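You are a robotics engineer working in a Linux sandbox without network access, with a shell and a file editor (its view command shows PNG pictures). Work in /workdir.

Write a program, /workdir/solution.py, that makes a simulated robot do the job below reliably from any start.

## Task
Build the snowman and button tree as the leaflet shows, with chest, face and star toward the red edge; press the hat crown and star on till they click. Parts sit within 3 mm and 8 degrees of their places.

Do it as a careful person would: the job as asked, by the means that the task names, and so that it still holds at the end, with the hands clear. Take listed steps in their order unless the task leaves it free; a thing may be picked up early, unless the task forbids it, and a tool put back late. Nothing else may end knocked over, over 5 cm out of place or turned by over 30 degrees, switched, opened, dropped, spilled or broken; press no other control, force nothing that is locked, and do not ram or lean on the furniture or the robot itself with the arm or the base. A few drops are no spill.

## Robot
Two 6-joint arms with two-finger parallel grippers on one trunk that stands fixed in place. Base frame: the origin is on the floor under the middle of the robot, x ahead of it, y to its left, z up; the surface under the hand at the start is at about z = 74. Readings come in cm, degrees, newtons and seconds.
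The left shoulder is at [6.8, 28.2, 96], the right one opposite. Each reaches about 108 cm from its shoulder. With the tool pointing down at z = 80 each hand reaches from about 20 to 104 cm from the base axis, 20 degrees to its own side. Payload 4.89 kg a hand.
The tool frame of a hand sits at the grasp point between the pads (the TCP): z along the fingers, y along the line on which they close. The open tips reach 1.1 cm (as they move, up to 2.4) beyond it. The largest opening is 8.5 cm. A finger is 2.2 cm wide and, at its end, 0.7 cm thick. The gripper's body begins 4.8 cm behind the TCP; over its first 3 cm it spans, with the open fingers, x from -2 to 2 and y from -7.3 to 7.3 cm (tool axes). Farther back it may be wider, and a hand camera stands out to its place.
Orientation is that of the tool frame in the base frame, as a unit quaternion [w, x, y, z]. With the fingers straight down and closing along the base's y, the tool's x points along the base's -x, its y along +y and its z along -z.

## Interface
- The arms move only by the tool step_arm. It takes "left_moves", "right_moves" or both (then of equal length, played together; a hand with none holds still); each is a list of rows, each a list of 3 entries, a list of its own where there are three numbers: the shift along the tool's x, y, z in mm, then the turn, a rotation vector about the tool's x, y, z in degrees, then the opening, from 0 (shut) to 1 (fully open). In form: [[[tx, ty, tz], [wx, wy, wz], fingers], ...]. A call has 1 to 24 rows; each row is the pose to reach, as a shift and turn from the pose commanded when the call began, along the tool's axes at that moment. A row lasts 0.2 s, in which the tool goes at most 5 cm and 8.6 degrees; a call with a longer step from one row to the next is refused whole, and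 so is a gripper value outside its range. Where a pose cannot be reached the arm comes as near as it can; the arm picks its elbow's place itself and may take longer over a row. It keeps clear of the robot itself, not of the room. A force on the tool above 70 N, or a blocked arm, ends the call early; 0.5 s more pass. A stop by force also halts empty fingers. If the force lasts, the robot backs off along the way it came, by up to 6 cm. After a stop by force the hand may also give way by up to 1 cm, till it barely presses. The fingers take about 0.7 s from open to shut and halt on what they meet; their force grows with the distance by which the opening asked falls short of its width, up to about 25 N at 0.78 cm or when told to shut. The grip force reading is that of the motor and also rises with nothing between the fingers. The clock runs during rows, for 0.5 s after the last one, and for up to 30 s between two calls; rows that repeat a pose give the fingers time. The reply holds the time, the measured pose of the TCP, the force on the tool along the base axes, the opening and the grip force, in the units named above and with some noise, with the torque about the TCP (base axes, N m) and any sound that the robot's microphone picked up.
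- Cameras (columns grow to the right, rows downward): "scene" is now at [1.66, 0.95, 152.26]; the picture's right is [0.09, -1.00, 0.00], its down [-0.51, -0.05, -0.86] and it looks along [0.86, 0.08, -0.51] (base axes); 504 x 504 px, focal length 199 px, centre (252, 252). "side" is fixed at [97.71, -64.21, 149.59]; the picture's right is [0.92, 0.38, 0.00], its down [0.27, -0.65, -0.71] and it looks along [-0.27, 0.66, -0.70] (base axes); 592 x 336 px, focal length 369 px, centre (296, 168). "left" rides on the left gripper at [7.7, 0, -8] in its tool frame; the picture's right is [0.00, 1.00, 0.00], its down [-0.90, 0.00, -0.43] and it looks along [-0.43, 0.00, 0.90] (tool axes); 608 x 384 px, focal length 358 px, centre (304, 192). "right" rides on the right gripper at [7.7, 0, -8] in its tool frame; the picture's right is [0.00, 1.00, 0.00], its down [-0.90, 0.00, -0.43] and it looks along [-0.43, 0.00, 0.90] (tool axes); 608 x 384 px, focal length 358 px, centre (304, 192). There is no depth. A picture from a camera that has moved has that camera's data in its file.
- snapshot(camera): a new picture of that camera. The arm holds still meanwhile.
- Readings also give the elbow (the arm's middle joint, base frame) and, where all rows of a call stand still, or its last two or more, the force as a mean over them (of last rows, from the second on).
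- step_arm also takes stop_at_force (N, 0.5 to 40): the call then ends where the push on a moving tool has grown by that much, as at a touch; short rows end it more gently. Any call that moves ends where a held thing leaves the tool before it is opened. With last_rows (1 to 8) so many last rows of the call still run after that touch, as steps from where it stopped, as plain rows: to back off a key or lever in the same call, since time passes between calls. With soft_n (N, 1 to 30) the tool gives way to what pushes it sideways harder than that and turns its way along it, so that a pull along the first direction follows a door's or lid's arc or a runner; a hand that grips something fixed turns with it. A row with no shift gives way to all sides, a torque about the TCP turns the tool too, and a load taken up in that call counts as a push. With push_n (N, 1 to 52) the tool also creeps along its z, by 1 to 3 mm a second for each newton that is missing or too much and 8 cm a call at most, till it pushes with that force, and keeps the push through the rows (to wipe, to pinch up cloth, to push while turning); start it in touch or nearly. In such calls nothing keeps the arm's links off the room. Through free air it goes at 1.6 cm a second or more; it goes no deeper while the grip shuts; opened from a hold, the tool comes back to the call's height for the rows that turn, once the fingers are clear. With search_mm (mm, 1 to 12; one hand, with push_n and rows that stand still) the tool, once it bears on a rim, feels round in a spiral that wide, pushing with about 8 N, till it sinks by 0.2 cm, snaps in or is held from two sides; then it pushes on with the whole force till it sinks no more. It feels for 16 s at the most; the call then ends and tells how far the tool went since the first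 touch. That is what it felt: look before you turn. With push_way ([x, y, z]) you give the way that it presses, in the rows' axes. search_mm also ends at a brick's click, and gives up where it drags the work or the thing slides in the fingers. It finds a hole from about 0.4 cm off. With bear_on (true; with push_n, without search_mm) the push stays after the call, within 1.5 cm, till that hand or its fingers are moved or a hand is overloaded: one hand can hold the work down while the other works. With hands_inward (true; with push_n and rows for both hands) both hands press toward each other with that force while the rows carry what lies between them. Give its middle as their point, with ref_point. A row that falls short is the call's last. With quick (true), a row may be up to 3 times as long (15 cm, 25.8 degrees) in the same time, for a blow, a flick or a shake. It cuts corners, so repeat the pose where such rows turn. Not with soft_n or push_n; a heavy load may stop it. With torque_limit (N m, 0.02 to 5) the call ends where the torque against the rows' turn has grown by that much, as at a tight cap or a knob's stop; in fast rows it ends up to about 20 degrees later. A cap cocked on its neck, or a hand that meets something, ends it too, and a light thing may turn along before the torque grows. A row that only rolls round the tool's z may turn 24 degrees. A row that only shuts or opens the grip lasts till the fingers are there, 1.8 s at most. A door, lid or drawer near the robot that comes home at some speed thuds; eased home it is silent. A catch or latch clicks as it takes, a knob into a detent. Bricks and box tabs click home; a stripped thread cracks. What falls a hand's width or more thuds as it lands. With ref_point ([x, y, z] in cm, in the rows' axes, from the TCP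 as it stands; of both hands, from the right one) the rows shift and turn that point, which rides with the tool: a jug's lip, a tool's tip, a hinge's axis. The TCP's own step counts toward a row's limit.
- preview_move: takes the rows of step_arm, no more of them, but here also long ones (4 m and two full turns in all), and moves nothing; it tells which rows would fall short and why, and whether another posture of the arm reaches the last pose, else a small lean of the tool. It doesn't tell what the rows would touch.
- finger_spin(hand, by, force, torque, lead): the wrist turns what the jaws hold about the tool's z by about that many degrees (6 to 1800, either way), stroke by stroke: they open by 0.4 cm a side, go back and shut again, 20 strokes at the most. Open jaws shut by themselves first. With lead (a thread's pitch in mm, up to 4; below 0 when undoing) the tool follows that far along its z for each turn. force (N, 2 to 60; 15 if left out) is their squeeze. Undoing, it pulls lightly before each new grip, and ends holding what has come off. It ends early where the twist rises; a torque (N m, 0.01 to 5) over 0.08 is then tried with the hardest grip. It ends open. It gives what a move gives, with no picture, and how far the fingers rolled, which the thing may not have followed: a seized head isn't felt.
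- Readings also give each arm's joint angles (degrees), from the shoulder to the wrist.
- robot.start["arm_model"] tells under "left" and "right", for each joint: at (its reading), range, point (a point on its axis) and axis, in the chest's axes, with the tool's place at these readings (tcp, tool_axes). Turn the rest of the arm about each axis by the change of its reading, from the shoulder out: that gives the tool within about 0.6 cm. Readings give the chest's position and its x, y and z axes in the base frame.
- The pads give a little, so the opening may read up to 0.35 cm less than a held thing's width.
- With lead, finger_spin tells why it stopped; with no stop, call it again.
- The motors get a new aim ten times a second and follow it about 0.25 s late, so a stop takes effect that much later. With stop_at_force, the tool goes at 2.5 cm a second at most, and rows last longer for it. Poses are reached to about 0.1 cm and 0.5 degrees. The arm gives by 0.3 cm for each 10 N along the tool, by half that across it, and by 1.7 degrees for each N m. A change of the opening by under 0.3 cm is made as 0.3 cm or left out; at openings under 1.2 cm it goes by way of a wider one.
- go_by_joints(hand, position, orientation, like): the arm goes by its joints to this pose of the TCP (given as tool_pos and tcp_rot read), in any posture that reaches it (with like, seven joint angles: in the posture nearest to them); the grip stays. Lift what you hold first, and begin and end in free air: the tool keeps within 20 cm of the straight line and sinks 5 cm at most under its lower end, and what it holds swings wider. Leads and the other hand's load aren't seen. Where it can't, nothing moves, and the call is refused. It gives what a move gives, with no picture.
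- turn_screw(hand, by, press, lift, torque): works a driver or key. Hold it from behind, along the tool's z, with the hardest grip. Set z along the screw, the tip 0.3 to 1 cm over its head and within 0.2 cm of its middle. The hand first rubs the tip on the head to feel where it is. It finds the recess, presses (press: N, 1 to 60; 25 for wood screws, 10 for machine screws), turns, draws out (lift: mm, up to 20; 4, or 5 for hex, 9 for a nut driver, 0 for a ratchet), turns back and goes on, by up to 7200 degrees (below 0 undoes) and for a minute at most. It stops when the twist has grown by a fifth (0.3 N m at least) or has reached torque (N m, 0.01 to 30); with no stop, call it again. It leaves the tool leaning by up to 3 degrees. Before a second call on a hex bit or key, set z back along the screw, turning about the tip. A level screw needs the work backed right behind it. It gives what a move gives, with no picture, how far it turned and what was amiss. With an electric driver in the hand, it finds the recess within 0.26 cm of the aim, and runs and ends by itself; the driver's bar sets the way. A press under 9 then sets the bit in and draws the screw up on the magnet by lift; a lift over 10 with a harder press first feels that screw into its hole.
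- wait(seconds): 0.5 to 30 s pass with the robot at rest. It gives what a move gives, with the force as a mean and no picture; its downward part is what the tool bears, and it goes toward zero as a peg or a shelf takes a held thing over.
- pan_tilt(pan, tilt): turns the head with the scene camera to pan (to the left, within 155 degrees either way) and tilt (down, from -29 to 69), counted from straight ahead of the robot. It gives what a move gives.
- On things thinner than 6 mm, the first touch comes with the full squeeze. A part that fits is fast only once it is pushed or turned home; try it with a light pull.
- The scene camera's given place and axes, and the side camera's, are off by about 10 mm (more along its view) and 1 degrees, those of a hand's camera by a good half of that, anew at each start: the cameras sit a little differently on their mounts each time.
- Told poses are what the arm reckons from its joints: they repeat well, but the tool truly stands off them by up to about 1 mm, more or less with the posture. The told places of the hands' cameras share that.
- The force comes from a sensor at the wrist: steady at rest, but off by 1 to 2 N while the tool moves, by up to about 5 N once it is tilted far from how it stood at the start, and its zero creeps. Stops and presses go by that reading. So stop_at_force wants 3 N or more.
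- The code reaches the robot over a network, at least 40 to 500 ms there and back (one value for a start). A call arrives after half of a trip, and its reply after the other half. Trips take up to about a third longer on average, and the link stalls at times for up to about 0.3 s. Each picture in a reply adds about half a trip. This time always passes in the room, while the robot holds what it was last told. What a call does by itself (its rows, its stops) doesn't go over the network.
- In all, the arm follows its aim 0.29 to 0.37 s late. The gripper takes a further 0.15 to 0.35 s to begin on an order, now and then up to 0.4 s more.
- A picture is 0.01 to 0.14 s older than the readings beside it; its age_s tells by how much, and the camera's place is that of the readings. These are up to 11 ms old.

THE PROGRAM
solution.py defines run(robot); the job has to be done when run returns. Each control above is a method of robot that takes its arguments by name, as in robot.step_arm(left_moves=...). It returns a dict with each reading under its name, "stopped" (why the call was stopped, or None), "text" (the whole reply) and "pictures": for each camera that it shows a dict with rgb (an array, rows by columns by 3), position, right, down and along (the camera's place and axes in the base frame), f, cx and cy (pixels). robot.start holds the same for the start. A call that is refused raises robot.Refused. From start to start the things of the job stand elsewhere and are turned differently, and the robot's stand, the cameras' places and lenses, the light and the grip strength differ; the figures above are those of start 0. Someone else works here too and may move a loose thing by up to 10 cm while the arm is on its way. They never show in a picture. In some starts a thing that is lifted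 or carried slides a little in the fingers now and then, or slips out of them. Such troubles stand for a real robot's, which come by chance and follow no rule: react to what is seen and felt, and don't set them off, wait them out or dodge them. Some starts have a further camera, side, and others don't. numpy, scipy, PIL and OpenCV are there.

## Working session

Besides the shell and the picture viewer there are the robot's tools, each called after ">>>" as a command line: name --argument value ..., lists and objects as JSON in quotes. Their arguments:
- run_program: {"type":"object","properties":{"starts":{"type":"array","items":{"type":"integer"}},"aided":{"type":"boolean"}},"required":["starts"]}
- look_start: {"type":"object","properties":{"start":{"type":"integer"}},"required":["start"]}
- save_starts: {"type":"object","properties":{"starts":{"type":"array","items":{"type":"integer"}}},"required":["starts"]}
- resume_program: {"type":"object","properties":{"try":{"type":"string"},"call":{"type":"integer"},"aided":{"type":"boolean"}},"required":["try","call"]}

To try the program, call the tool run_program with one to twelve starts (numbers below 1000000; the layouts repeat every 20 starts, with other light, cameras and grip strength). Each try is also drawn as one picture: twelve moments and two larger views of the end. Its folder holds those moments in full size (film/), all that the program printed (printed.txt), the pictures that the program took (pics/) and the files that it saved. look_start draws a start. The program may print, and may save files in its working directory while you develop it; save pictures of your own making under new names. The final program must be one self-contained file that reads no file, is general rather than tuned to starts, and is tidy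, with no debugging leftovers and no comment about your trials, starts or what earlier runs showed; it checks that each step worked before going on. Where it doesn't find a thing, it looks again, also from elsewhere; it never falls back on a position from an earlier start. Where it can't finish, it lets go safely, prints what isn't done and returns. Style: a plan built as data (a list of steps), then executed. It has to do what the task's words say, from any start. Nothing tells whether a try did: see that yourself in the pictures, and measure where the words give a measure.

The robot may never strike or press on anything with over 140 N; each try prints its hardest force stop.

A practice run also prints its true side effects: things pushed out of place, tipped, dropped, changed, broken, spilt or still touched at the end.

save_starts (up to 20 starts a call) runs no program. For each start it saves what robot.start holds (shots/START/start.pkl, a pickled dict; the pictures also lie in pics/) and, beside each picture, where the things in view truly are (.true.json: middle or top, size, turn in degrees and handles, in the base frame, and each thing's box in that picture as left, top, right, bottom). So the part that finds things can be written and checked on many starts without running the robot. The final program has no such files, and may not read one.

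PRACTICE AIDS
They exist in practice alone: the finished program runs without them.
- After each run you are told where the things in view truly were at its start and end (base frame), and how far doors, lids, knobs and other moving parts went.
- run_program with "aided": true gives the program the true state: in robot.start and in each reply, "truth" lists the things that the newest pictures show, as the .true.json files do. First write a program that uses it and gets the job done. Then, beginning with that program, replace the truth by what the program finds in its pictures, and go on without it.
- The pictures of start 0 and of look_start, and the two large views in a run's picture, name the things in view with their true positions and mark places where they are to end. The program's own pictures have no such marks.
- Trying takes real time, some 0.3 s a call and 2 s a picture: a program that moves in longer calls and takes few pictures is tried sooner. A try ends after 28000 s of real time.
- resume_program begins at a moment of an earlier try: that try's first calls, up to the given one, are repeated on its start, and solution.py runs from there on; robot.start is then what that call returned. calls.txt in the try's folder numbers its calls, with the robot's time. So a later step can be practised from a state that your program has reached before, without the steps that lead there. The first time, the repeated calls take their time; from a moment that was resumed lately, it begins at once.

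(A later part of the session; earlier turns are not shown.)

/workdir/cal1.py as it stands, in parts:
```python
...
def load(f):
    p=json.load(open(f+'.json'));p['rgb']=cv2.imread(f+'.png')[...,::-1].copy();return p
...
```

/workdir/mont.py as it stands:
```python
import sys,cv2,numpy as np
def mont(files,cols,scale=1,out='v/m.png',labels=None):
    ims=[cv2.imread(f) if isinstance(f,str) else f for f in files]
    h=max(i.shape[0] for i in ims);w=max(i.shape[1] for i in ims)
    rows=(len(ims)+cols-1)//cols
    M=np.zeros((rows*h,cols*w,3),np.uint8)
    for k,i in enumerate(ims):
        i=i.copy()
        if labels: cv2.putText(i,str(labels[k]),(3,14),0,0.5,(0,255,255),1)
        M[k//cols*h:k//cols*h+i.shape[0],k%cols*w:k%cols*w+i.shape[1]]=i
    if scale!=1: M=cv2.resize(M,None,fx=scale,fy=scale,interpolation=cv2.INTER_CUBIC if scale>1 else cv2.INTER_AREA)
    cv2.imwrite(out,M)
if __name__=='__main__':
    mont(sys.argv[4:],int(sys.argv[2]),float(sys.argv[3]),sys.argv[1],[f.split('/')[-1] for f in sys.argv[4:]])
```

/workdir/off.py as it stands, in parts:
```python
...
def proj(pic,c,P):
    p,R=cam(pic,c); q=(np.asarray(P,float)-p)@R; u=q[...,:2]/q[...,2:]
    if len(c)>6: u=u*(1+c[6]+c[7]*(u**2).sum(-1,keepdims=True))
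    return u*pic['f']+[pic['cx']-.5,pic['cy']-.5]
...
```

View /workdir/v/a.png

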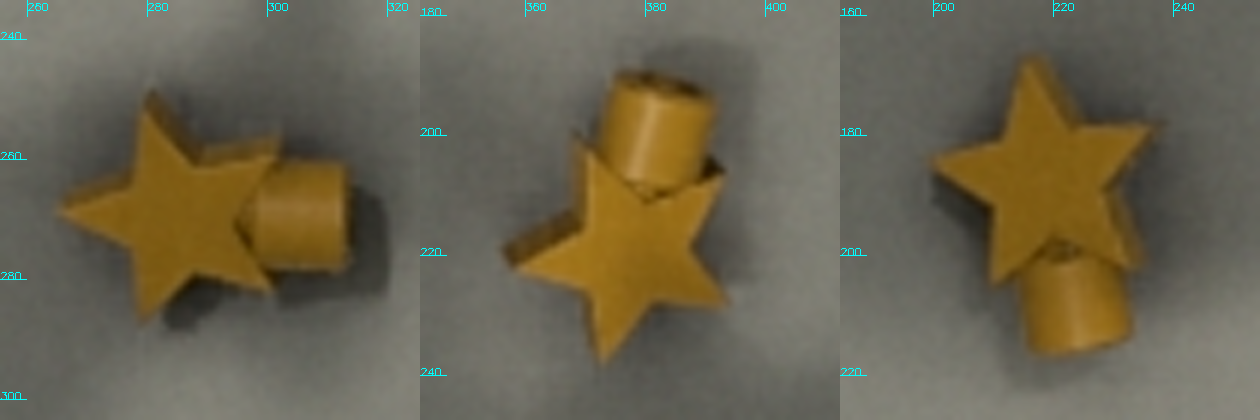

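```bash
cd /workdir && head -24 runs/005_start17/printed.txt | cut -c1-170; python -c "
import pickle,json,glob,numpy as np
for i in range(20):
    s=pickle.load(open(f'shots/{i}/start.pkl','rb'))
    T={}
    for f in glob.glob(f'shots/{i}/pics/*.true.json'):
        j=json.load(open(f)); j=j if isinstance(j,list) else j.get('things',j)
        for t in j: T[t['name']]=t
    b=T['snow board'];print(i,s['chest position'],s['left_tool_pos'],s['right_tool_pos'],b['centre'],b['yaw'],T['large snowball']['centre'],s['pictures']['left']['f'],s['pictures']['right']['f'],s['pictures']['left']['rgb'].shape[:2])
"
```

```text
tree trunk
  over 13.0 [61.53, -17.17, 100.07] [0.2, -0.1, -0.4] 3.67 0.1 [] []
  down 17.1 [61.57, -17.2, 77.43] [0.2, -0.1, 0.8] 3.67 0.0 [] []
  shut 18.6 [61.56, -17.2, 77.43] [-0.1, -0.5, 0.5] 2.18 35.3 [] []
  up 21.3 [61.51, -17.2, 98.0] [0.4, 0.0, -0.5] 2.18 35.1 [] []
  carried 24.4 [72.92, 3.36, 98.06] [-0.3, 0.1, -0.4] 2.18 35.0 [] []
  enter 29.1 [72.93, 3.37, 90.16] [0.2, -0.2, 0.0] 2.18 34.3 [] []
  seat 34.5 [72.96, 3.41, 79.05] [0.6, -0.2, 0.3] 2.18 34.5 [] []
  open 36.6 [72.95, 3.41, 79.04] [0.2, -0.3, 0.2] 3.74 0.0 [] []
  away 38.5 [72.92, 3.4, 98.04] [0.4, 0.0, 0.4] 3.74 0.0 [] []
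    {'name': 'tree trunk', 'centre': [73.2, 3.7, 77.1], 'size': [2.2, 2.2, 2.2], 'yaw': -84.0, 'tilt': 0, 'foot_top_z': [76.0, 78.2]} [67.6, 2.4, 82.6] 1.0
large snowball
  over 43.7 [64.46, 30.75, 99.97] [0.6, -1.1, -2.7] 6.9 0.1 [] []
  down 47.4 [64.46, 30.75, 78.09] [0.7, -1.0, -2.0] 6.9 0.1 [] []
  shut 49.6 [64.46, 30.75, 78.1] [0.5, -1.1, -1.9] 5.38 34.5 [] []
  up 52.1 [64.47, 30.77, 97.98] [0.6, -1.1, -2.9] 5.38 35.3 [] []
  carried 54.5 [61.91, 3.6, 98.0] [0.9, -0.7, -2.7] 5.38 35.2 [] []
  enter 58.1 [61.93, 3.59, 93.62] [1.0, -1.2, -2.3] 5.38 34.4 [] []
  seat 63.6 [61.85, 3.6, 82.32] [0.8, -1.2, -2.4] 5.38 34.7 [] []
  open 65.6 [61.85, 3.6, 82.33] [0.8, -1.3, -1.9] 6.94 0.1 [] []
  away 67.4 [61.84, 3.6, 98.02] [1.1, -1.5, -2.8] 6.94 0.0 [] []
    {'name': 'large snowball', 'centre': [62.0, 3.4, 78.2], 'size': [5.4, 5.4, 4.4], 'yaw': -93.0, 'tilt': 0, 'foot_top_z': [76.0, 80.4]} [67.6, 2.4, 82.6] 1.0
snowman chest
  over 70.4 [74.9, 27.63, 99.99] [0.6, -1.6, -2.5] 5.97 0.0 [] []
0 [-0.0, -0.01, 96.0] [69.14, 32.43, 104.27] [65.22, -27.28, 106.12] [82.3, -0.4, 82.6] -176.0 [74.5, 29.8, 76.7] 358.4 358.4 (384, 608)
1 [-0.01, -0.0, 96.0] [60.39, 19.54, 99.2] [57.15, -23.86, 99.95] [58.7, -1.5, 82.6] -84.0 [54.3, 24.9, 76.7] 358.4 358.4 (384, 608)
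2 [0.0, 0.01, 96.01] [72.37, 32.69, 98.69] [70.05, -30.83, 99.81] [75.8, -3.5, 82.6] -97.0 [69.9, 23.7, 76.7] 358.4 358.4 (384, 608)
3 [-0.01, 0.01, 96.0] [59.25, 36.39, 103.71] [51.72, -21.47, 104.49] [73.9, 2.5, 82.6] 133.0 [74.2, 31.0, 76.7] 358.4 358.4 (384, 608)
4 [0.0, 0.02, 96.02] [51.24, 22.74, 108.38] [52.51, -19.74, 107.32] [59.4, -4.8, 82.6] -169.0 [54.8, 23.4, 76.7] 358.4 358.4 (384, 608)
5 [-0.02, 0.01, 96.01] [52.69, 32.83, 100.59] [55.72, -21.76, 103.32] [62.4, 3.4, 82.6] -51.0 [64.3, 32.0, 76.7] 358.4 358.4 (384, 608)
6 [0.01, -0.0, 96.01] [54.36, 28.41, 100.96] [53.42, -17.11, 100.02] [59.5, 3.4, 82.6] 63.0 [59.5, 29.8, 76.7] 358.4 358.4 (384, 608)
7 [0.01, 0.01, 96.0] [67.5, 24.91, 105.67] [57.52, -16.08, 104.04] [66.6, 2.1, 82.6] -91.0 [59.4, 30.3, 76.7] 358.4 358.4 (384, 608)
8 [-0.02, 0.0, 95.99] [56.76, 27.85, 102.5] [68.17, -23.66, 103.26] [53.1, -0.9, 82.6] 177.0 [54.0, 23.4, 76.7] 358.4 358.4 (384, 608)
9 [-0.0, 0.01, 96.01] [59.99, 26.59, 100.12] [54.95, -28.53, 108.87] [62.3, -1.5, 82.6] 8.0 [65.0, 28.0, 76.7] 358.4 358.4 (384, 608)
10 [-0.01, -0.0, 96.0] [68.05, 32.95, 107.51] [67.74, -18.69, 102.86] [78.7, 2.2, 82.6] 0.0 [72.6, 31.0, 76.7] 358.4 358.4 (384, 608)
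11 [0.01, 0.01, 96.0] [55.03, 26.9, 109.4] [51.75, -21.61, 106.87] [72.9, 3.9, 82.6] -161.0 [69.2, 30.1, 76.7] 358.4 358.4 (384, 608)
12 [-0.01, 0.0, 96.0] [55.8, 27.75, 103.83] [52.72, -18.95, 107.93] [56.4, -2.2, 82.6] 5.0 [53.7, 24.7, 76.7] 358.4 358.4 (384, 608)
13 [-0.01, 0.01, 96.0] [49.93, 33.46, 108.48] [54.31, -13.67, 100.73] [68.4, 7.0, 82.6] 25.0 [69.5, 34.8, 76.7] 358.4 358.4 (384, 608)
14 [-0.0, -0.01, 95.99] [64.43, 18.9, 104.44] [58.57, -33.72, 101.13] [55.7, -1.2, 82.6] 25.0 [55.5, 23.9, 76.7] 358.4 358.4 (384, 608)
15 [-0.0, 0.01, 96.01] [61.58, 32.14, 108.83] [53.14, -17.9, 104.67] [76.9, -1.5, 82.6] -74.0 [74.5, 26.4, 76.7] 358.4 358.4 (384, 608)
16 [0.01, 0.0, 96.01] [64.04, 44.97, 109.18] [65.02, -15.84, 104.7] [55.1, 8.5, 82.6] 27.0 [54.1, 35.2, 76.7] 358.4 358.4 (384, 608)
17 [0.01, 0.01, 96.01] [65.74, 31.23, 104.7] [58.41, -21.18, 105.02] [67.6, 2.4, 82.6] 1.0 [64.6, 30.6, 76.7] 358.4 358.4 (384, 608)
18 [0.0, -0.03, 96.01] [53.02, 18.19, 107.65] [69.13, -40.14, 99.48] [64.8, -0.8, 82.6] -141.0 [64.6, 26.1, 76.7] 358.4 358.4 (384, 608)
19 [-0.0, 0.01, 95.99] [64.88, 30.02, 106.0] [57.05, -30.29, 109.35] [72.6, -1.0, 82.6] -9.0 [69.5, 24.8, 76.7] 358.4 358.4 (384, 608)
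```

```bash
mkdir -p /workdir/src && cd /workdir/src && cat > a_geo.py <<'E'
"""Builds the snowman and the button tree on the snow board.

Lengths are in cm, angles in degrees, poses are 4 x 4 matrices in the base frame.
"""
from collections import namedtuple
from itertools import product

import cv2
import numpy as np
from scipy.ndimage import gaussian_filter1d
from scipy.optimize import least_squares
from scipy.spatial.transform import Rotation

# ---------------------------------------------------------------- geometry

X, Y, Z = 0, 1, 2


def turn(axis, degrees):
    """The pose turned about one axis; an array of angles gives an array of poses."""
    angle = np.radians(degrees)
    pose = np.zeros(np.shape(angle) + (4, 4))
    j, k = (axis + 1) % 3, (axis + 2) % 3
    pose[..., axis, axis] = pose[..., 3, 3] = 1
    pose[..., j, j] = pose[..., k, k] = np.cos(angle)
    pose[..., k, j], pose[..., j, k] = np.sin(angle), -np.sin(angle)
    return pose


def shift(x=0.0, y=0.0, z=0.0):
    pose = turn(Z, np.zeros(np.broadcast(x, y, z).shape))
    pose[..., 0, 3], pose[..., 1, 3], pose[..., 2, 3] = x, y, z
    return pose


def nudge(six):
    """The pose given by a shift and a rotation vector."""
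    pose = shift(*six[:3])
    pose[:3, :3] = Rotation.from_rotvec(six[3:], degrees=True).as_matrix()
    return pose


def six_of(pose):
    return np.r_[pose[:3, 3], Rotation.from_matrix(pose[:3, :3]).as_rotvec(degrees=True)]


def apply(pose, points):
    return np.asarray(points) @ np.swapaxes(pose[..., :3, :3], -1, -2) + (
        pose[..., None, :3, 3] if pose.ndim > 2 else pose[:3, 3])


def wrap(angle, period=360):
    return (angle + period / 2) % period - period / 2


def yaw_of(pose):
    return np.degrees(np.arctan2(pose[..., 1, 0], pose[..., 0, 0]))


def tilt_of(pose):
    return np.degrees(np.arccos(np.clip(pose[..., 2, 2], -1, 1)))


def apart(a, b):
    """The distance and the angle between two poses."""
    six = six_of(inv(a) @ b)
    return norm(six[:3]), norm(six[3:])


def facing(heading, lean):
    """The tool pointing down, its body leaning toward the heading and its camera on top."""
    return turn(Z, heading) @ turn(Y, 180 + np.asarray(lean))


inv, norm = np.linalg.inv, np.linalg.norm
E
cat > d_arm.py <<'E'

# ---------------------------------------------------------------- arms

UPPER_ARM, FOREARM, WRIST_SIDE, WRIST_LINK, HAND_LENGTH = 42.5, 39.2, 13.4, 10.0, 24.2
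ROW_SHIFT, ROW_TURN, ROWS_A_CALL = 4.5, 8.0, 24
FULL_GAP = 8.5


class Arm:
    """One arm: its kinematics, and its moves as rows for step_arm."""

    def __init__(self, robot, side):
        self.robot, self.side = robot, side
        model = robot.start["arm_model"][side]
        self.base = np.add(robot.start["chest position"], model["point"][0])
        self.sign = model["axis"][0][2]
        self.limits = np.delete(model["range"], 2, axis=0) + [6, -6]
        self.mount = np.eye(4)
        self.gains = None
        self.opening = FULL_GAP
        self.read(robot.start)
        self.aim = self.pose

    def read(self, reply):
        w, x, y, z = reply[self.side + "_tcp_rot"]
        self.pose = shift(*reply[self.side + "_tool_pos"])
        self.pose[:3, :3] = Rotation.from_quat([x, y, z, w]).as_matrix()
        self.gap = reply[self.side + "_finger_gap"]
        self.force = np.array(reply[self.side + "_wrist_force"])

    def joints(self, pose):
        """The joint angles for tool poses, elbow up; NaN where the arm cannot reach."""
        wrist = pose[..., :3, 3] - HAND_LENGTH * pose[..., :3, 2] - self.base
        span = np.hypot(wrist[..., 0], wrist[..., 1])
        with np.errstate(invalid="ignore"):
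            azimuth = np.arctan2(wrist[..., 1], wrist[..., 0]) - np.arcsin(self.sign * WRIST_SIDE / span)
            m = turn(Z, -np.degrees(azimuth)) @ pose @ turn(Y, 180)
            pitch = np.arctan2(m[..., 0, 2], m[..., 2, 2])
            side = np.arcsin(np.clip(m[..., 1, 2], -1, 1))
            roll = np.arctan2(m[..., 1, 0], m[..., 1, 1])
            out = np.sqrt(span ** 2 - WRIST_SIDE ** 2) - WRIST_LINK * np.cos(pitch)
            up = wrist[..., 2] + WRIST_LINK * np.sin(pitch)
            elbow = np.arccos((out ** 2 + up ** 2 - UPPER_ARM ** 2 - FOREARM ** 2) / (2 * UPPER_ARM * FOREARM))
        shoulder = np.arctan2(out, up) - np.arctan2(FOREARM * np.sin(elbow), UPPER_ARM + FOREARM * np.cos(elbow))
        return np.degrees(np.stack([self.sign * azimuth, shoulder, elbow, shoulder + elbow - pitch,
                                    np.pi / 2 + self.sign * side, -self.sign * roll], -1))

    def links(self, q):
        """The poses of the elbow, the wrist's first and second joints and the tool."""
        elbow = shift(*self.base) @ turn(Z, self.sign * q[..., 0]) @ turn(Y, q[..., 1]) @ shift(z=UPPER_ARM)
        first = elbow @ turn(Y, q[..., 2]) @ shift(z=FOREARM) @ turn(Y, -q[..., 3])
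        second = first @ shift(WRIST_LINK, self.sign * WRIST_SIDE) @ turn(X, self.sign * (90 - q[..., 4]))
        return elbow, first, second, second @ turn(Y, 180) @ turn(Z, self.sign * q[..., 5]) @ shift(z=HAND_LENGTH)

    def strain(self, pose):
        """How awkward tool poses are for the arm: 0 at ease, infinite out of reach."""
        q = self.joints(pose)
        within = np.all((q > self.limits[:, 0]) & (q < self.limits[:, 1]), -1)
        within &= (q[..., 2] > 16) & (abs(q[..., 4] - 90) < 68)
        awkward = np.maximum(40 - q[..., 2], 0) / 24 + np.maximum(abs(q[..., 4] - 90) - 45, 0) / 23
        return np.where(within, awkward, np.inf)

    def swing(self, start, end):
        """Tool poses from start to end with every joint turning evenly."""
        a, b = self.joints(start), self.joints(end)
        dense = self.links(a + np.linspace(0, 1, 200)[:, None] * (b - a))[-1]
        steps = inv(dense[:-1]) @ dense[1:]
        size = np.maximum(norm(steps[:, :3, 3], axis=1) / ROW_SHIFT,
                          np.degrees(Rotation.from_matrix(steps[:, :3, :3]).magnitude()) / ROW_TURN)
        gone = np.r_[0, np.cumsum(size + 1e-9)]
        marks = np.interp(np.linspace(0, gone[-1], int(gone[-1]) + 2)[1:], gone, np.linspace(0, 1, 200))
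        return list(self.links(a + marks[:, None] * (b - a))[-1])

    @staticmethod
    def line(start, end, step=ROW_SHIFT):
        """Tool poses along the straight line from start to end."""
        six = six_of(inv(start) @ end)
        count = int(max(norm(six[:3]) / step, norm(six[3:]) / ROW_TURN)) + 1
        return [start @ nudge(six * k / count) for k in range(1, count + 1)]

    def follow(self, poses, **options):
        """Plays tool poses row by row. Gives why the move was stopped, or None."""
        self.heard = ""
        calls = -(-len(poses) // ROWS_A_CALL)
        for chunk in np.array_split(np.array(poses), calls):
            sixes = [six_of(inv(self.aim) @ pose) for pose in chunk]
            rows = [[(10 * six[:3]).tolist(), six[3:].tolist(), self.opening / FULL_GAP] for six in sixes]
            reply = self.robot.step_arm(**{self.side + "_moves": rows}, **options)
            self.read(reply)
            self.heard += " ".join(line for line in reply["text"].splitlines() if line.startswith("heard"))
            self.aim = chunk[-1]
            distance, angle = apart(self.aim, self.pose)
            if reply["stopped"] or distance > 1.2 or angle > 4:
                self.aim = self.pose
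                return reply["stopped"] or "fell short"
        return None

    def slide(self, end, step=ROW_SHIFT, **options):
        return self.follow(self.line(self.aim, end, step) + [end], **options)

    def open_to(self, gap):
        self.opening = float(np.clip(gap, 0, FULL_GAP))
        return self.follow([self.aim])
E
cat > ../t_ik.py <<'E'
exec(open('src/a_geo.py').read()+open('src/d_arm.py').read())
import pickle
class R: pass
r=R();r.start=pickle.load(open('shots/0/start.pkl','rb'))
L,T=pickle.load(open('runs/006_start12/log2.pkl','rb'))
A={s:Arm(r,s) for s in('left','right')}
for tag,side,pic,rep in L:
    a=A[side];a.read(rep);q=a.joints(a.pose)
    print(side,np.round(q-np.delete(rep[side+'_joint angles'],2),1),np.round(apart(a.links(q)[-1],a.pose),4),np.round(a.links(q)[0][:3,3]-rep[side+'_elbow'],1),np.round(q))
E
cd .. && python t_ik.py
```

```text
left [-0.   0.   0.  -0.1  0.  -0. ] [0. 0.] [0.  0.7 0. ] [ 4. 14. 83. 82. 89.  4.]
right [-0.1  0.1 -0.  -0.1 -0.  -0. ] [0. 0.] [ 0.1 -0.7  0. ] [ 0. 11. 92. 83. 90.  0.]
right [ 0.   0.  -0.  -0.   0.   0.1] [0. 0.] [ 0.  -0.7 -0. ] [ 3. 21. 82. 98. 90.  3.]
right [ 0.   0.  -0.1 -0.1  0.  -0. ] [0. 0.] [ 0.4 -0.5 -0.1] [ 36.   7. 111. 130.  99.  34.]
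right [-0.   0.1  0.   0.   0.  -0.1] [0. 0.] [ 0.2 -0.7  0. ] [24. 27. 73. 86. 84. 23.]
right [ 0.   0.  -0.1 -0.1  0.   0.1] [0. 0.] [ 0.2 -0.7 -0. ] [ 17.  20.  86. 101.  71.  77.]
right [ 0.  -0.   0.1  0.1 -0.  -0.1] [0. 0.] [ 0.2 -0.6 -0. ] [ 18.   4. 118. 148.  74. 151.]
left [-0.1 -0.   0.   0.  -0.1  0. ] [0. 0.] [0.4 0.5 0. ] [ 39.  12. 105. 128. 100.  39.]
left [-0.  0. -0. -0.  0. -0.] [0. 0.] [ 0.3  0.6 -0.1] [27. 30. 67. 84. 83. 27.]
left [-0.   0.1 -0.1 -0.  -0.  -0.1] [0. 0.] [0.2 0.7 0. ] [ 21.  23.  82. 101.  70.  80.]
left [ 0.1 -0.   0.  -0.1  0.1  0.1] [0. 0.] [ 0.2  0.6 -0. ] [ 23.   8. 114. 149.  77. 156.]
right [ 0.   0.1 -0.1 -0.1 -0.   0. ] [0. 0.] [-0.  -0.7 -0. ] [-3. 43. 47. 70. 91. -3.]
right [ 0.   0.  -0.   0.  -0.1 -0. ] [0. 0.] [-0.1 -0.7 -0. ] [-8. 29. 74. 98. 76. 72.]
right [-0.   0.  -0.1 -0.1 -0.   0.1] [0. 0.] [ 0.1 -0.7  0. ] [  0.  31.  71.  99. 105. -79.]
```

```bash
cd /workdir && cat > ex.py <<'E'
import pickle
CAMERA = shift(7.7, 0, -8) @ turn(Y, -25.56) @ turn(Z, 90)
def run(robot):
    A={s:Arm(robot,s) for s in('left','right')}
    T={t['name']:t for t in robot.start['truth']};log=[]
    def go(a,P):
        if not np.isfinite(a.strain(P)): print('skip');return False
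        r=a.follow(a.swing(a.aim,P)+[P])
        if r: print(r)
        return True
    def S(a,tag):
        r=robot.snapshot(camera=a.side);log.append((tag,a.side,r['pictures'][a.side]))
        for t in r.get('truth',[]): T[t['name']]=t
    def eye(c,psi,th):
        P=facing(psi,th);P[:3,3]=np.array(c)-(P@CAMERA)[:3,3];return P
    def look(t,d,psi,th):
        return eye(np.array(t)-d*(facing(psi,th)@CAMERA)[:3,2],psi,th)
    park=lambda a:shift(32,-32*a.sign,108)@facing(0,0)
    for a in A.values():
        P=a.aim.copy();P[2,3]=110;a.slide(P)
    go(A['left'],park(A['left']))
    b=np.array(T['snow board']['centre']);b[2]=79
    for a in (A['right'],A['left']):
        s=-a.sign
        for c,th in (((48,27*s,117),20),((68,25*s,117),10),((55,2*s,117),15)):
            if go(a,eye(c,0,th)): S(a,'survey')
        for psi,th,d in ((0,-12,34),(s*70,20,30),(s*110,-5,34),(s*150,35,29)):
            if go(a,look(b,d,psi,th)): S(a,'board')
        P=a.aim.copy();P[2,3]=106;a.slide(P)
        go(a,park(a))
    pickle.dump((log,T),open('log2.pkl','wb'))
E
cat src/a_geo.py src/d_arm.py ex.py > solution.py; python -c "
exec(open('solution.py').read());print(CAMERA.round(3))"
```

```text
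[[ 0.    -0.902 -0.431  7.7  ]
 [ 1.     0.     0.     0.   ]
 [ 0.    -0.431  0.902 -8.   ]
 [ 0.     0.     0.     1.   ]]
```

>>> run_program --starts '[100,101,102,103,104,105,106,107]' --aided true

```text
start 100: the program crashed; ended at 41 s after 28 calls; force stops 0; side effects: none; picture: runs/007_start100/film.png
truly, at the start (base frame, cm): snow board middle [82.3, -0.4, 82.6], turned -176.0 degrees; large snowball middle [74.5, 29.8, 76.7], turned -90.0 degrees; snowman chest middle [83.7, 29.8, 76.3], turned -90.0 degrees; scarf ring middle [65.3, 38.3, 75.0], turned -90.0 degrees; snowman head middle [64.6, 21.3, 76.0], turned -90.0 degrees; hat brim middle [74.5, 21.3, 74.9], turned -90.0 degrees; hat band middle [85.3, 37.7, 74.9], turned -47.0 degrees; tree trunk middle [74.5, -15.7, 75.6], turned -90.0 degrees; widest green tree button middle [74.5, -24.2, 75.0], turned -90.0 degrees; widest teal tree button middle [65.3, -15.7, 75.0], turned -90.0 degrees; large green tree button middle [84.2, -28.1, 75.0], turned -119.0 degrees; large teal tree button middle [65.3, -32.7, 75.0], turned -90.0 degrees; medium green tree button middle [90.9, -18.1, 74.5], turned -116.0 degrees; medium teal tree button middle [74.5, -32.7, 75.0], turned -90.0 degrees; small green tree button middle [65.3, -24.2, 75.0], turned -90.0 degrees; small teal tree button middle [85.9, 18.5, 75.0], turned 20.0 degrees
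truly, at the end (base frame, cm): snow board middle [82.3, -0.4, 82.6], turned -176.0 degrees; large snowball middle [74.5, 29.8, 76.7], turned -90.0 degrees; snowman chest middle [83.7, 29.8, 76.3], turned -90.0 degrees; scarf ring middle [65.3, 38.3, 75.0], turned -90.0 degrees; snowman head middle [64.6, 21.3, 76.0], turned -90.0 degrees; hat brim middle [74.5, 21.3, 74.9], turned -90.0 degrees; hat band middle [85.3, 37.7, 74.9], turned -47.0 degrees; tree trunk middle [74.5, -15.7, 75.6], turned -90.0 degrees; widest green tree button middle [74.5, -24.2, 75.0], turned -90.0 degrees; widest teal tree button middle [65.3, -15.7, 75.0], turned -90.0 degrees; large green tree button middle [84.2, -28.1, 75.0], turned -119.0 degrees; large teal tree button middle [65.3, -32.7, 75.0], turned -90.0 degrees; medium green tree button middle [90.9, -18.1, 74.5], turned -116.0 degrees; medium teal tree button middle [74.5, -32.7, 75.0], turned -90.0 degrees; small green tree button middle [65.3, -24.2, 75.0], turned -90.0 degrees; small teal tree button middle [85.9, 18.5, 75.0], turned 20.0 degrees
skip
skip
skip
  r = _umath_linalg.det(a, signature=signature)
Traceback (most recent call last):
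  File "solution.py", line 208, in run
    go(a,park(a))
    ~~^^^^^^^^^^^
  File "solution.py", line 186, in go
    r=a.follow(a.swing(a.aim,P)+[P])
               ~~~~~~~^^^^^^^^^
  File "solution.py", line 144, in swing
    np.degrees(Rotation.from_matrix(steps[:, :3, :3]).magnitude()) / ROW_TURN)
               ~~~~~~~~~~~~~~~~~~~~^^^^^^^^^^^^^^^^^^
  File "scipy/spatial/transform/_rotation.pyx", line 1159, in scipy.spatial.transform._rotation.Rotation.from_matrix
numpy.linalg.LinAlgError: SVD did not converge

start 101: the program ran to its end; ended at 44 s after 31 calls; force stops 0; side effects: none; picture: runs/007_start101/film.png
truly, at the start (base frame, cm): snow board middle [58.7, -1.5, 82.6], turned -84.0 degrees; large snowball middle [54.3, 24.9, 76.7], turned -88.0 degrees; snowman chest middle [63.5, 25.2, 76.3], turned -88.0 degrees; scarf ring middle [44.8, 33.1, 75.0], turned -88.0 degrees; snowman head middle [44.8, 16.1, 76.0], turned -88.0 degrees; hat brim middle [54.6, 16.4, 74.9], turned -88.0 degrees; hat band middle [63.2, 33.7, 74.9], turned -88.0 degrees; tree trunk middle [54.5, -20.7, 75.6], turned -90.0 degrees; widest green tree button middle [54.5, -29.2, 75.0], turned -90.0 degrees; widest teal tree button middle [45.3, -20.7, 75.0], turned -90.0 degrees; large green tree button middle [71.4, -18.2, 74.5], turned 125.0 degrees; large teal tree button middle [45.3, -37.7, 75.0], turned -90.0 degrees; medium green tree button middle [83.7, -24.7, 74.5], turned 6.0 degrees; medium teal tree button middle [54.5, -37.7, 75.0], turned -90.0 degrees; small green tree button middle [45.3, -29.2, 75.0], turned -90.0 degrees; small teal tree button middle [63.8, 16.7, 75.0], turned -88.0 degrees
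truly, at the end (base frame, cm): snow board middle [58.7, -1.5, 82.6], turned -84.0 degrees; large snowball middle [54.3, 24.9, 76.7], turned -88.0 degrees; snowman chest middle [63.5, 25.2, 76.3], turned -88.0 degrees; scarf ring middle [44.8, 33.1, 75.0], turned -88.0 degrees; snowman head middle [44.8, 16.1, 76.0], turned -88.0 degrees; hat brim middle [54.6, 16.4, 74.9], turned -88.0 degrees; hat band middle [63.2, 33.7, 74.9], turned -88.0 degrees; tree trunk middle [54.5, -20.7, 75.6], turned -90.0 degrees; widest green tree button middle [54.5, -29.2, 75.0], turned -90.0 degrees; widest teal tree button middle [45.3, -20.7, 75.0], turned -90.0 degrees; large green tree button middle [71.4, -18.2, 74.5], turned 125.0 degrees; large teal tree button middle [45.3, -37.7, 75.0], turned -90.0 degrees; medium green tree button middle [83.7, -24.7, 74.5], turned 6.0 degrees; medium teal tree button middle [54.5, -37.7, 75.0], turned -90.0 degrees; small green tree button middle [45.3, -29.2, 75.0], turned -90.0 degrees; small teal tree button middle [63.8, 16.7, 75.0], turned -88.0 degrees
skip
skip

start 102: the program ran to its end; ended at 45 s after 29 calls; force stops 0; side effects: none; picture: runs/007_start102/film.png
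truly, at the start (base frame, cm): snow board middle [75.8, -3.5, 82.6], turned -97.0 degrees; large snowball middle [69.9, 23.7, 76.7], turned -91.0 degrees; snowman chest middle [79.1, 23.5, 76.3], turned -91.0 degrees; scarf ring middle [60.9, 32.3, 75.0], turned -91.0 degrees; snowman head middle [60.0, 15.3, 76.0], turned -91.0 degrees; hat brim middle [69.8, 15.2, 74.9], turned -91.0 degrees; hat band middle [79.3, 32.0, 74.9], turned -91.0 degrees; tree trunk middle [68.8, -21.7, 75.6], turned -88.0 degrees; widest green tree button middle [69.0, -30.2, 75.0], turned -88.0 degrees; widest teal tree button middle [59.6, -22.0, 75.0], turned -88.0 degrees; large green tree button middle [86.6, -39.5, 74.5], turned -97.0 degrees; large teal tree button middle [60.1, -39.0, 75.0], turned -88.0 degrees; medium green tree button middle [89.7, -14.3, 74.5], turned -40.0 degrees; medium teal tree button middle [69.3, -38.7, 75.0], turned -88.0 degrees; small green tree button middle [59.9, -30.5, 75.0], turned -88.0 degrees; small teal tree button middle [82.7, 15.8, 75.0], turned 121.0 degrees
truly, at the end (base frame, cm): snow board middle [75.8, -3.5, 82.6], turned -97.0 degrees; large snowball middle [69.9, 23.7, 76.7], turned -91.0 degrees; snowman chest middle [79.1, 23.5, 76.3], turned -91.0 degrees; scarf ring middle [60.9, 32.3, 75.0], turned -91.0 degrees; snowman head middle [60.0, 15.3, 76.0], turned -91.0 degrees; hat brim middle [69.8, 15.2, 74.9], turned -91.0 degrees; hat band middle [79.3, 32.0, 74.9], turned -91.0 degrees; tree trunk middle [68.8, -21.7, 75.6], turned -88.0 degrees; widest green tree button middle [69.0, -30.2, 75.0], turned -88.0 degrees; widest teal tree button middle [59.6, -22.0, 75.0], turned -88.0 degrees; large green tree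 button middle [86.6, -39.5, 74.5], turned -97.0 degrees; large teal tree button middle [60.1, -39.0, 75.0], turned -88.0 degrees; medium green tree button middle [89.7, -14.3, 74.5], turned -40.0 degrees; medium teal tree button middle [69.3, -38.7, 75.0], turned -88.0 degrees; small green tree button middle [59.9, -30.5, 75.0], turned -88.0 degrees; small teal tree button middle [82.7, 15.8, 75.0], turned 121.0 degrees
skip
skip
skip

start 103: the program ran to its end; ended at 49 s after 27 calls; force stops 0; side effects: none; picture: runs/007_start103/film.png
truly, at the start (base frame, cm): snow board middle [73.9, 2.5, 82.6], turned 133.0 degrees; large snowball middle [74.2, 31.0, 76.7], turned -90.0 degrees; snowman chest middle [83.4, 31.0, 76.3], turned -90.0 degrees; scarf ring middle [65.0, 39.5, 75.0], turned -90.0 degrees; snowman head middle [64.3, 22.5, 76.0], turned -90.0 degrees; hat brim middle [74.1, 22.5, 74.9], turned -90.0 degrees; hat band middle [83.4, 39.5, 74.9], turned -90.0 degrees; tree trunk middle [73.2, -18.8, 75.6], turned -98.0 degrees; widest green tree button middle [72.0, -27.2, 75.0], turned -98.0 degrees; widest teal tree button middle [64.0, -17.6, 75.0], turned -98.0 degrees; large green tree button middle [102.7, -22.3, 74.5], turned -46.0 degrees; large teal tree button middle [61.8, -34.4, 75.0], turned -98.0 degrees; medium green tree button middle [94.7, -9.1, 74.5], turned 176.0 degrees; medium teal tree button middle [70.9, -35.7, 75.0], turned -98.0 degrees; small green tree button middle [62.9, -26.0, 75.0], turned -98.0 degrees; small teal tree button middle [88.8, 14.8, 74.5], turned 113.0 degrees
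truly, at the end (base frame, cm): snow board middle [73.9, 2.5, 82.6], turned 133.0 degrees; large snowball middle [74.2, 31.0, 76.7], turned -90.0 degrees; snowman chest middle [83.4, 31.0, 76.3], turned -90.0 degrees; scarf ring middle [65.0, 39.5, 75.0], turned -90.0 degrees; snowman head middle [64.3, 22.5, 76.0], turned -90.0 degrees; hat brim middle [74.1, 22.5, 74.9], turned -90.0 degrees; hat band middle [83.4, 39.5, 74.9], turned -90.0 degrees; tree trunk middle [73.2, -18.8, 75.6], turned -98.0 degrees; widest green tree button middle [72.0, -27.2, 75.0], turned -98.0 degrees; widest teal tree button middle [64.0, -17.6, 75.0], turned -98.0 degrees; large green tree button middle [102.7, -22.3, 74.5], turned -46.0 degrees; large teal tree button middle [61.8, -34.4, 75.0], turned -98.0 degrees; medium green tree button middle [94.7, -9.1, 74.5], turned 176.0 degrees; medium teal tree button middle [70.9, -35.7, 75.0], turned -98.0 degrees; small green tree button middle [62.9, -26.0, 75.0], turned -98.0 degrees; small teal tree button middle [88.8, 14.8, 74.5], turned 113.0 degrees
skip
skip
skip
skip

start 104: the program ran to its end; ended at 52 s after 31 calls; force stops 0; side effects: none; picture: runs/007_start104/film.png
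truly, at the start (base frame, cm): snow board middle [59.4, -4.8, 82.6], turned -169.0 degrees; large snowball middle [54.8, 23.4, 76.7], turned -86.0 degrees; snowman chest middle [63.9, 24.1, 76.3], turned -86.0 degrees; scarf ring middle [45.0, 31.3, 75.0], turned -86.0 degrees; snowman head middle [45.5, 14.2, 76.0], turned -86.0 degrees; hat brim middle [55.4, 15.0, 74.9], turned -86.0 degrees; hat band middle [63.1, 31.3, 74.9], turned 24.0 degrees; tree trunk middle [53.9, -21.8, 75.6], turned -98.0 degrees; widest green tree button middle [52.6, -30.2, 75.0], turned -98.0 degrees; widest teal tree button middle [44.8, -20.5, 75.0], turned -98.0 degrees; large green tree button middle [63.5, -31.8, 75.0], turned -11.0 degrees; large teal tree button middle [42.3, -37.3, 75.0], turned -98.0 degrees; medium green tree button middle [82.4, -20.6, 74.5], turned 69.0 degrees; medium teal tree button middle [51.4, -38.6, 75.0], turned -98.0 degrees; small green tree button middle [43.5, -28.9, 75.0], turned -98.0 degrees; small teal tree button middle [65.7, 14.2, 75.0], turned -49.0 degrees
truly, at the end (base frame, cm): snow board middle [59.4, -4.8, 82.6], turned -169.0 degrees; large snowball middle [54.8, 23.4, 76.7], turned -86.0 degrees; snowman chest middle [63.9, 24.1, 76.3], turned -86.0 degrees; scarf ring middle [45.0, 31.3, 75.0], turned -86.0 degrees; snowman head middle [45.5, 14.2, 76.0], turned -86.0 degrees; hat brim middle [55.4, 15.0, 74.9], turned -86.0 degrees; hat band middle [63.1, 31.3, 74.9], turned 24.0 degrees; tree trunk middle [53.9, -21.8, 75.6], turned -98.0 degrees; widest green tree button middle [52.6, -30.2, 75.0], turned -98.0 degrees; widest teal tree button middle [44.8, -20.5, 75.0], turned -98.0 degrees; large green tree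 button middle [63.5, -31.8, 75.0], turned -11.0 degrees; large teal tree button middle [42.3, -37.3, 75.0], turned -98.0 degrees; medium green tree button middle [82.4, -20.6, 74.5], turned 69.0 degrees; medium teal tree button middle [51.4, -38.6, 75.0], turned -98.0 degrees; small green tree button middle [43.5, -28.9, 75.0], turned -98.0 degrees; small teal tree button middle [65.7, 14.2, 75.0], turned -49.0 degrees
skip
skip

start 105: the program ran to its end; ended at 43 s after 31 calls; force stops 0; side effects: none; picture: runs/007_start105/film.png
truly, at the start (base frame, cm): snow board middle [62.4, 3.4, 82.6], turned -51.0 degrees; large snowball middle [64.3, 32.0, 76.7], turned -93.0 degrees; snowman chest middle [74.4, 31.1, 76.3], turned -56.0 degrees; scarf ring middle [55.5, 40.9, 75.0], turned -93.0 degrees; snowman head middle [54.0, 24.0, 76.0], turned -93.0 degrees; hat brim middle [63.9, 23.5, 74.9], turned -93.0 degrees; hat band middle [73.9, 40.0, 74.9], turned -93.0 degrees; tree trunk middle [64.5, -15.7, 75.6], turned -90.0 degrees; widest green tree button middle [64.5, -24.2, 75.0], turned -90.0 degrees; widest teal tree button middle [55.3, -15.7, 75.0], turned -90.0 degrees; large green tree button middle [74.6, -23.1, 75.0], turned 173.0 degrees; large teal tree button middle [55.3, -32.7, 75.0], turned -90.0 degrees; medium green tree button middle [85.3, -22.1, 74.5], turned 144.0 degrees; medium teal tree button middle [64.5, -32.7, 75.0], turned -90.0 degrees; small green tree button middle [55.3, -24.2, 75.0], turned -90.0 degrees; small teal tree button middle [73.1, 23.1, 75.0], turned -93.0 degrees
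truly, at the end (base frame, cm): snow board middle [62.4, 3.4, 82.6], turned -51.0 degrees; large snowball middle [64.3, 32.0, 76.7], turned -93.0 degrees; snowman chest middle [74.4, 31.1, 76.3], turned -56.0 degrees; scarf ring middle [55.5, 40.9, 75.0], turned -93.0 degrees; snowman head middle [54.0, 24.0, 76.0], turned -93.0 degrees; hat brim middle [63.9, 23.5, 74.9], turned -93.0 degrees; hat band middle [73.9, 40.0, 74.9], turned -93.0 degrees; tree trunk middle [64.5, -15.7, 75.6], turned -90.0 degrees; widest green tree button middle [64.5, -24.2, 75.0], turned -90.0 degrees; widest teal tree button middle [55.3, -15.7, 75.0], turned -90.0 degrees; large green tree button middle [74.6, -23.1, 75.0], turned 173.0 degrees; large teal tree button middle [55.3, -32.7, 75.0], turned -90.0 degrees; medium green tree button middle [85.3, -22.1, 74.5], turned 144.0 degrees; medium teal tree button middle [64.5, -32.7, 75.0], turned -90.0 degrees; small green tree button middle [55.3, -24.2, 75.0], turned -90.0 degrees; small teal tree button middle [73.1, 23.1, 75.0], turned -93.0 degrees
skip
skip

start 106: the program ran to its end; ended at 41 s after 31 calls; force stops 0; side effects: none; picture: runs/007_start106/film.png
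truly, at the start (base frame, cm): snow board middle [59.5, 3.4, 82.6], turned 63.0 degrees; large snowball middle [59.5, 29.8, 76.7], turned -90.0 degrees; snowman chest middle [68.7, 29.8, 76.3], turned -90.0 degrees; scarf ring middle [50.3, 38.3, 75.0], turned -90.0 degrees; snowman head middle [49.7, 21.3, 76.0], turned -90.0 degrees; hat brim middle [59.5, 21.3, 74.9], turned -90.0 degrees; hat band middle [69.8, 39.6, 74.9], turned 40.0 degrees; tree trunk middle [59.2, -16.3, 75.6], turned -92.0 degrees; widest green tree button middle [59.0, -24.8, 75.0], turned -92.0 degrees; widest teal tree button middle [50.0, -16.0, 75.0], turned -92.0 degrees; large green tree button middle [76.2, -16.7, 74.5], turned -81.0 degrees; large teal tree button middle [49.5, -33.0, 75.0], turned -92.0 degrees; medium green tree button middle [68.1, -25.1, 75.0], turned -92.0 degrees; medium teal tree button middle [58.7, -33.3, 75.0], turned -92.0 degrees; small green tree button middle [49.8, -24.5, 75.0], turned -92.0 degrees; small teal tree button middle [72.4, 19.4, 75.0], turned -161.0 degrees
truly, at the end (base frame, cm): snow board middle [59.5, 3.4, 82.6], turned 63.0 degrees; large snowball middle [59.5, 29.8, 76.7], turned -90.0 degrees; snowman chest middle [68.7, 29.8, 76.3], turned -90.0 degrees; scarf ring middle [50.3, 38.3, 75.0], turned -90.0 degrees; snowman head middle [49.7, 21.3, 76.0], turned -90.0 degrees; hat brim middle [59.5, 21.3, 74.9], turned -90.0 degrees; hat band middle [69.8, 39.6, 74.9], turned 40.0 degrees; tree trunk middle [59.2, -16.3, 75.6], turned -92.0 degrees; widest green tree button middle [59.0, -24.8, 75.0], turned -92.0 degrees; widest teal tree button middle [50.0, -16.0, 75.0], turned -92.0 degrees; large green tree button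 middle [76.2, -16.7, 74.5], turned -81.0 degrees; large teal tree button middle [49.5, -33.0, 75.0], turned -92.0 degrees; medium green tree button middle [68.1, -25.1, 75.0], turned -92.0 degrees; medium teal tree button middle [58.7, -33.3, 75.0], turned -92.0 degrees; small green tree button middle [49.8, -24.5, 75.0], turned -92.0 degrees; small teal tree button middle [72.4, 19.4, 75.0], turned -161.0 degrees
skip
skip

start 107: the program ran to its end; ended at 45 s after 31 calls; force stops 0; side effects: none; picture: runs/007_start107/film.png
truly, at the start (base frame, cm): snow board middle [66.6, 2.1, 82.6], turned -91.0 degrees; large snowball middle [59.4, 30.3, 76.7], turned -96.0 degrees; snowman chest middle [68.5, 29.3, 76.3], turned -96.0 degrees; scarf ring middle [51.1, 39.8, 75.0], turned -96.0 degrees; snowman head middle [48.7, 22.9, 76.0], turned -96.0 degrees; hat brim middle [58.4, 21.9, 74.9], turned -96.0 degrees; hat band middle [71.2, 37.0, 74.9], turned 172.0 degrees; tree trunk middle [59.5, -15.7, 75.6], turned -90.0 degrees; widest green tree button middle [59.5, -24.2, 75.0], turned -90.0 degrees; widest teal tree button middle [50.3, -15.7, 75.0], turned -90.0 degrees; large green tree button middle [84.8, -13.7, 74.5], turned -34.0 degrees; large teal tree button middle [50.3, -32.7, 75.0], turned -90.0 degrees; medium green tree button middle [68.1, -26.7, 75.0], turned 92.0 degrees; medium teal tree button middle [59.5, -32.7, 75.0], turned -90.0 degrees; small green tree button middle [50.3, -24.2, 75.0], turned -90.0 degrees; small teal tree button middle [68.3, 19.1, 75.0], turned 25.0 degrees
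truly, at the end (base frame, cm): snow board middle [66.6, 2.1, 82.6], turned -91.0 degrees; large snowball middle [59.4, 30.3, 76.7], turned -96.0 degrees; snowman chest middle [68.5, 29.3, 76.3], turned -96.0 degrees; scarf ring middle [51.1, 39.8, 75.0], turned -96.0 degrees; snowman head middle [48.7, 22.9, 76.0], turned -96.0 degrees; hat brim middle [58.4, 21.9, 74.9], turned -96.0 degrees; hat band middle [71.2, 37.0, 74.9], turned 172.0 degrees; tree trunk middle [59.5, -15.7, 75.6], turned -90.0 degrees; widest green tree button middle [59.5, -24.2, 75.0], turned -90.0 degrees; widest teal tree button middle [50.3, -15.7, 75.0], turned -90.0 degrees; large green tree button middle [84.8, -13.7, 74.5], turned -34.0 degrees; large teal tree button middle [50.3, -32.7, 75.0], turned -90.0 degrees; medium green tree button middle [68.1, -26.7, 75.0], turned 92.0 degrees; medium teal tree button middle [59.5, -32.7, 75.0], turned -90.0 degrees; small green tree button middle [50.3, -24.2, 75.0], turned -90.0 degrees; small teal tree button middle [68.3, 19.1, 75.0], turned 25.0 degrees
skip
skip
```

```bash
cd /workdir && cat > m5.py <<'E'
import pickle,sys
from mont import mont
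L,T=pickle.load(open(f'runs/007_start{sys.argv[1]}/log2.pkl','rb'))
mont([p['rgb'][...,::-1] for t,s,p in L],4,.62,'v/a.png',[f'{i} {t} {s}' for i,(t,s,p) in enumerate(L)])
E
python m5.py 104
```

```text
(no output)
```

View /workdir/v/a.png

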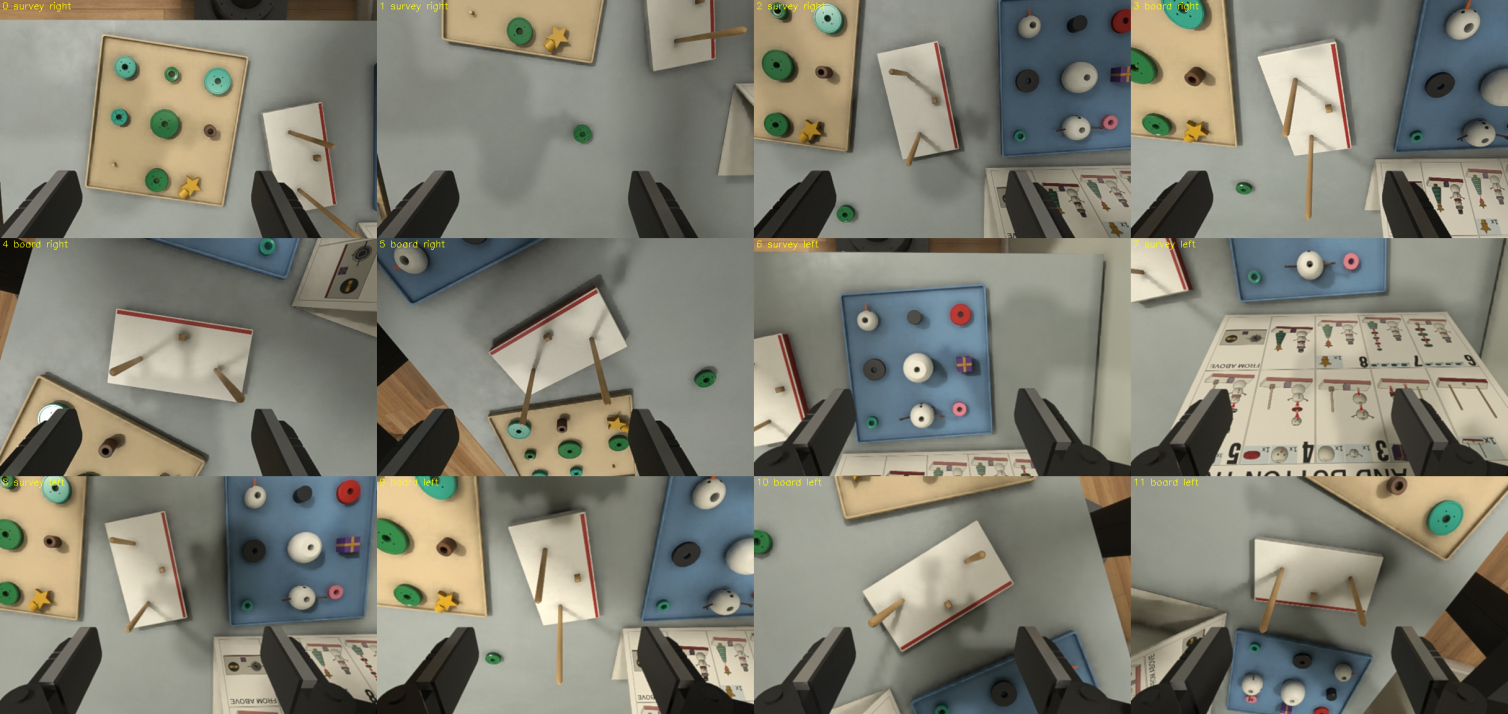

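```bash
cd /workdir && cat > m6.py <<'E'
from off import *
import glob,collections
np.set_printoptions(precision=2,suppress=True,linewidth=150)
def Rz(a): return Rot.from_euler('z',a,degrees=True).as_matrix()
D=collections.defaultdict(list)
a=np.arange(24)*np.pi/12
ring=lambda r,z:np.c_[r*np.cos(a),r*np.sin(a),np.full(24,z)]
def white(pic):
    p=pic['rgb'][:250:4,::4].reshape(-1,3).astype(float)+1
    c=np.log(p[:,[0,2]]/p[:,1:2]);m=np.zeros(2)
    for r in(.3,.15,.08,.05):
        k=(np.abs(c-m).max(1)<r)&(p.min(1)>35);m=np.median(c[k],0)
    return np.median(p[k],0)
for f in sorted(glob.glob('runs/007*/log2.pkl')+glob.glob('runs/006*/log2.pkl')):
    L,T=pickle.load(open(f,'rb'));L=[l[:3] for l in L]
    W={s:np.array([white(p) for t,s2,p in L if s2==s]) for s in('left','right')}
    print(f[5:-9],{s:(np.median(w,0),w[:,1].min(),w[:,1].max()) for s,w in W.items()})
    b=np.array(T['snow board']['centre']);b[2]=76;Rb=Rz(T['snow board']['yaw'])
    for t,s,p in L:
        w=np.median(W[s],0)
        S=[('board',b+ring(3,0)@Rb.T)]
        for n,t in T.items():
            if n=='snow board':continue
            c=np.array(t['centre']);c[2]=t['foot_top_z'][1];d=min(t['size'][:2])
            k='green' if 'green' in n else 'teal' if 'teal' in n else n
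            if d>3 or k in('tree trunk','hat band'):S.append((k,c+ring(d/4+.25,-.1)))
        c=np.array(T['large snowball']['centre']);c[2]=74.5;S.append(('blue',c+ring(5,0)))
        c=np.array(T['widest green tree button']['centre']);c[2]=74.5;S.append(('tan',c+ring(5,0)))
        for k,P in S:
            u=proj(p,np.zeros(6),P).round().astype(int)
            if (u>0).all() and (u[:,0]<608).all() and (u[:,1]<260).all():
                v=np.median(p['rgb'][u[:,1],u[:,0]],0)/w+.08
                D[k].append([np.log(v[0]/v[1]),np.log(v[2]/v[1]),np.log(v.mean())])
for k,v in D.items():
    print(k[:12].ljust(12),len(v),*[np.percentile(np.array(v)[:,i],[3,20,50,80,97]) for i in range(3)])
E
python m6.py | sed 's/np.float64//g;s/array//g'
```

```text
006_start1 {'left': (([ 99., 107., 104.]), (98.0), (124.0)), 'right': (([112., 116., 112.]), (99.0), (127.0))}
006_start12 {'left': (([118., 121., 113.]), (116.0), (124.0)), 'right': (([123., 122., 111.]), (109.0), (128.0))}
006_start14 {'left': (([139., 136., 129.]), (119.0), (141.0)), 'right': (([153., 154., 146.]), (148.0), (167.0))}
006_start8 {'left': (([121., 124., 117.]), (114.0), (132.0)), 'right': (([104., 105.,  98.]), (96.0), (112.0))}
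007_start101 {'left': (([68. , 65.5, 55.5]), (55.0), (71.0)), 'right': (([129., 123., 106.]), (113.0), (130.0))}
007_start102 {'left': (([112., 118., 115.]), (107.0), (124.0)), 'right': (([78.5, 77. , 72. ]), (57.0), (81.0))}
007_start103 {'left': (([150., 147., 141.]), (142.0), (177.0)), 'right': (([137., 128., 124.]), (112.0), (151.0))}
007_start104 {'left': (([142., 144., 132.]), (125.0), (161.0)), 'right': (([133. , 135.5, 126.5]), (128.0), (159.0))}
007_start105 {'left': (([127.  , 121.75, 109.  ]), (108.0), (137.0)), 'right': (([115.5, 115. , 105.5]), (99.0), (131.0))}
007_start106 {'left': (([116., 115., 104.]), (104.0), (125.0)), 'right': (([99.5, 98.5, 86. ]), (89.0), (112.0))}
007_start107 {'left': (([106. , 109.5, 103. ]), (94.0), (115.0)), 'right': (([ 95.5, 101. ,  92. ]), (88.0), (117.0))}
board        96 [-0.    0.04  0.05  0.05  0.06] [-0.06 -0.05 -0.03 -0.02 -0.01] [-0.06  0.2   0.34  0.44  0.52]
large snowba 26 [-0.18 -0.03  0.03  0.04  0.05] [-0.04 -0.03 -0.02  0.06  0.21] [-0.25 -0.01  0.2   0.38  0.53]
snowman ches 36 [-0.19  0.02  0.04  0.04  0.05] [-0.07 -0.05 -0.02  0.02  0.19] [-0.35 -0.11  0.19  0.34  0.44]
scarf ring   16 [0.56 0.76 1.09 1.18 1.44] [-0.13 -0.09 -0.07 -0.04  0.06] [-0.88 -0.72 -0.54 -0.45 -0.36]
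snowman head 55 [-0.2  -0.18  0.    0.04  0.14] [-0.05 -0.03  0.08  0.19  0.21] [-0.37 -0.22 -0.03  0.25  0.42]
hat brim     59 [-0.06  0.02  0.04  0.05  0.07] [-0.04 -0.    0.01  0.03  0.06] [-1.28 -1.1  -0.99 -0.79 -0.38]
hat band     18 [-0.21 -0.15  0.06  0.5   0.59] [0.12 0.14 0.17 0.22 0.23] [-0.77 -0.49 -0.22 -0.11 -0.02]
blue         22 [-0.25 -0.22 -0.2  -0.19 -0.19] [0.19 0.19 0.21 0.23 0.24] [-0.49 -0.37 -0.2  -0.07  0.01]
tree trunk   62 [0.12 0.15 0.25 0.3  0.34] [-0.38 -0.26 -0.2  -0.17 -0.11] [-0.98 -0.55 -0.38 -0.16  0.32]
green        114 [-0.83 -0.77 -0.67 -0.48 -0.24] [-0.53 -0.49 -0.45 -0.36 -0.23] [-0.74 -0.62 -0.46 -0.32 -0.13]
teal         90 [-0.95 -0.87 -0.68 -0.43 -0.21] [-0.18 -0.13 -0.1  -0.08 -0.04] [-0.35 -0.17 -0.05  0.1   0.27]
tan          25 [0.11 0.13 0.13 0.14 0.15] [-0.22 -0.21 -0.2  -0.19 -0.19] [0.1  0.19 0.22 0.32 0.39]
```

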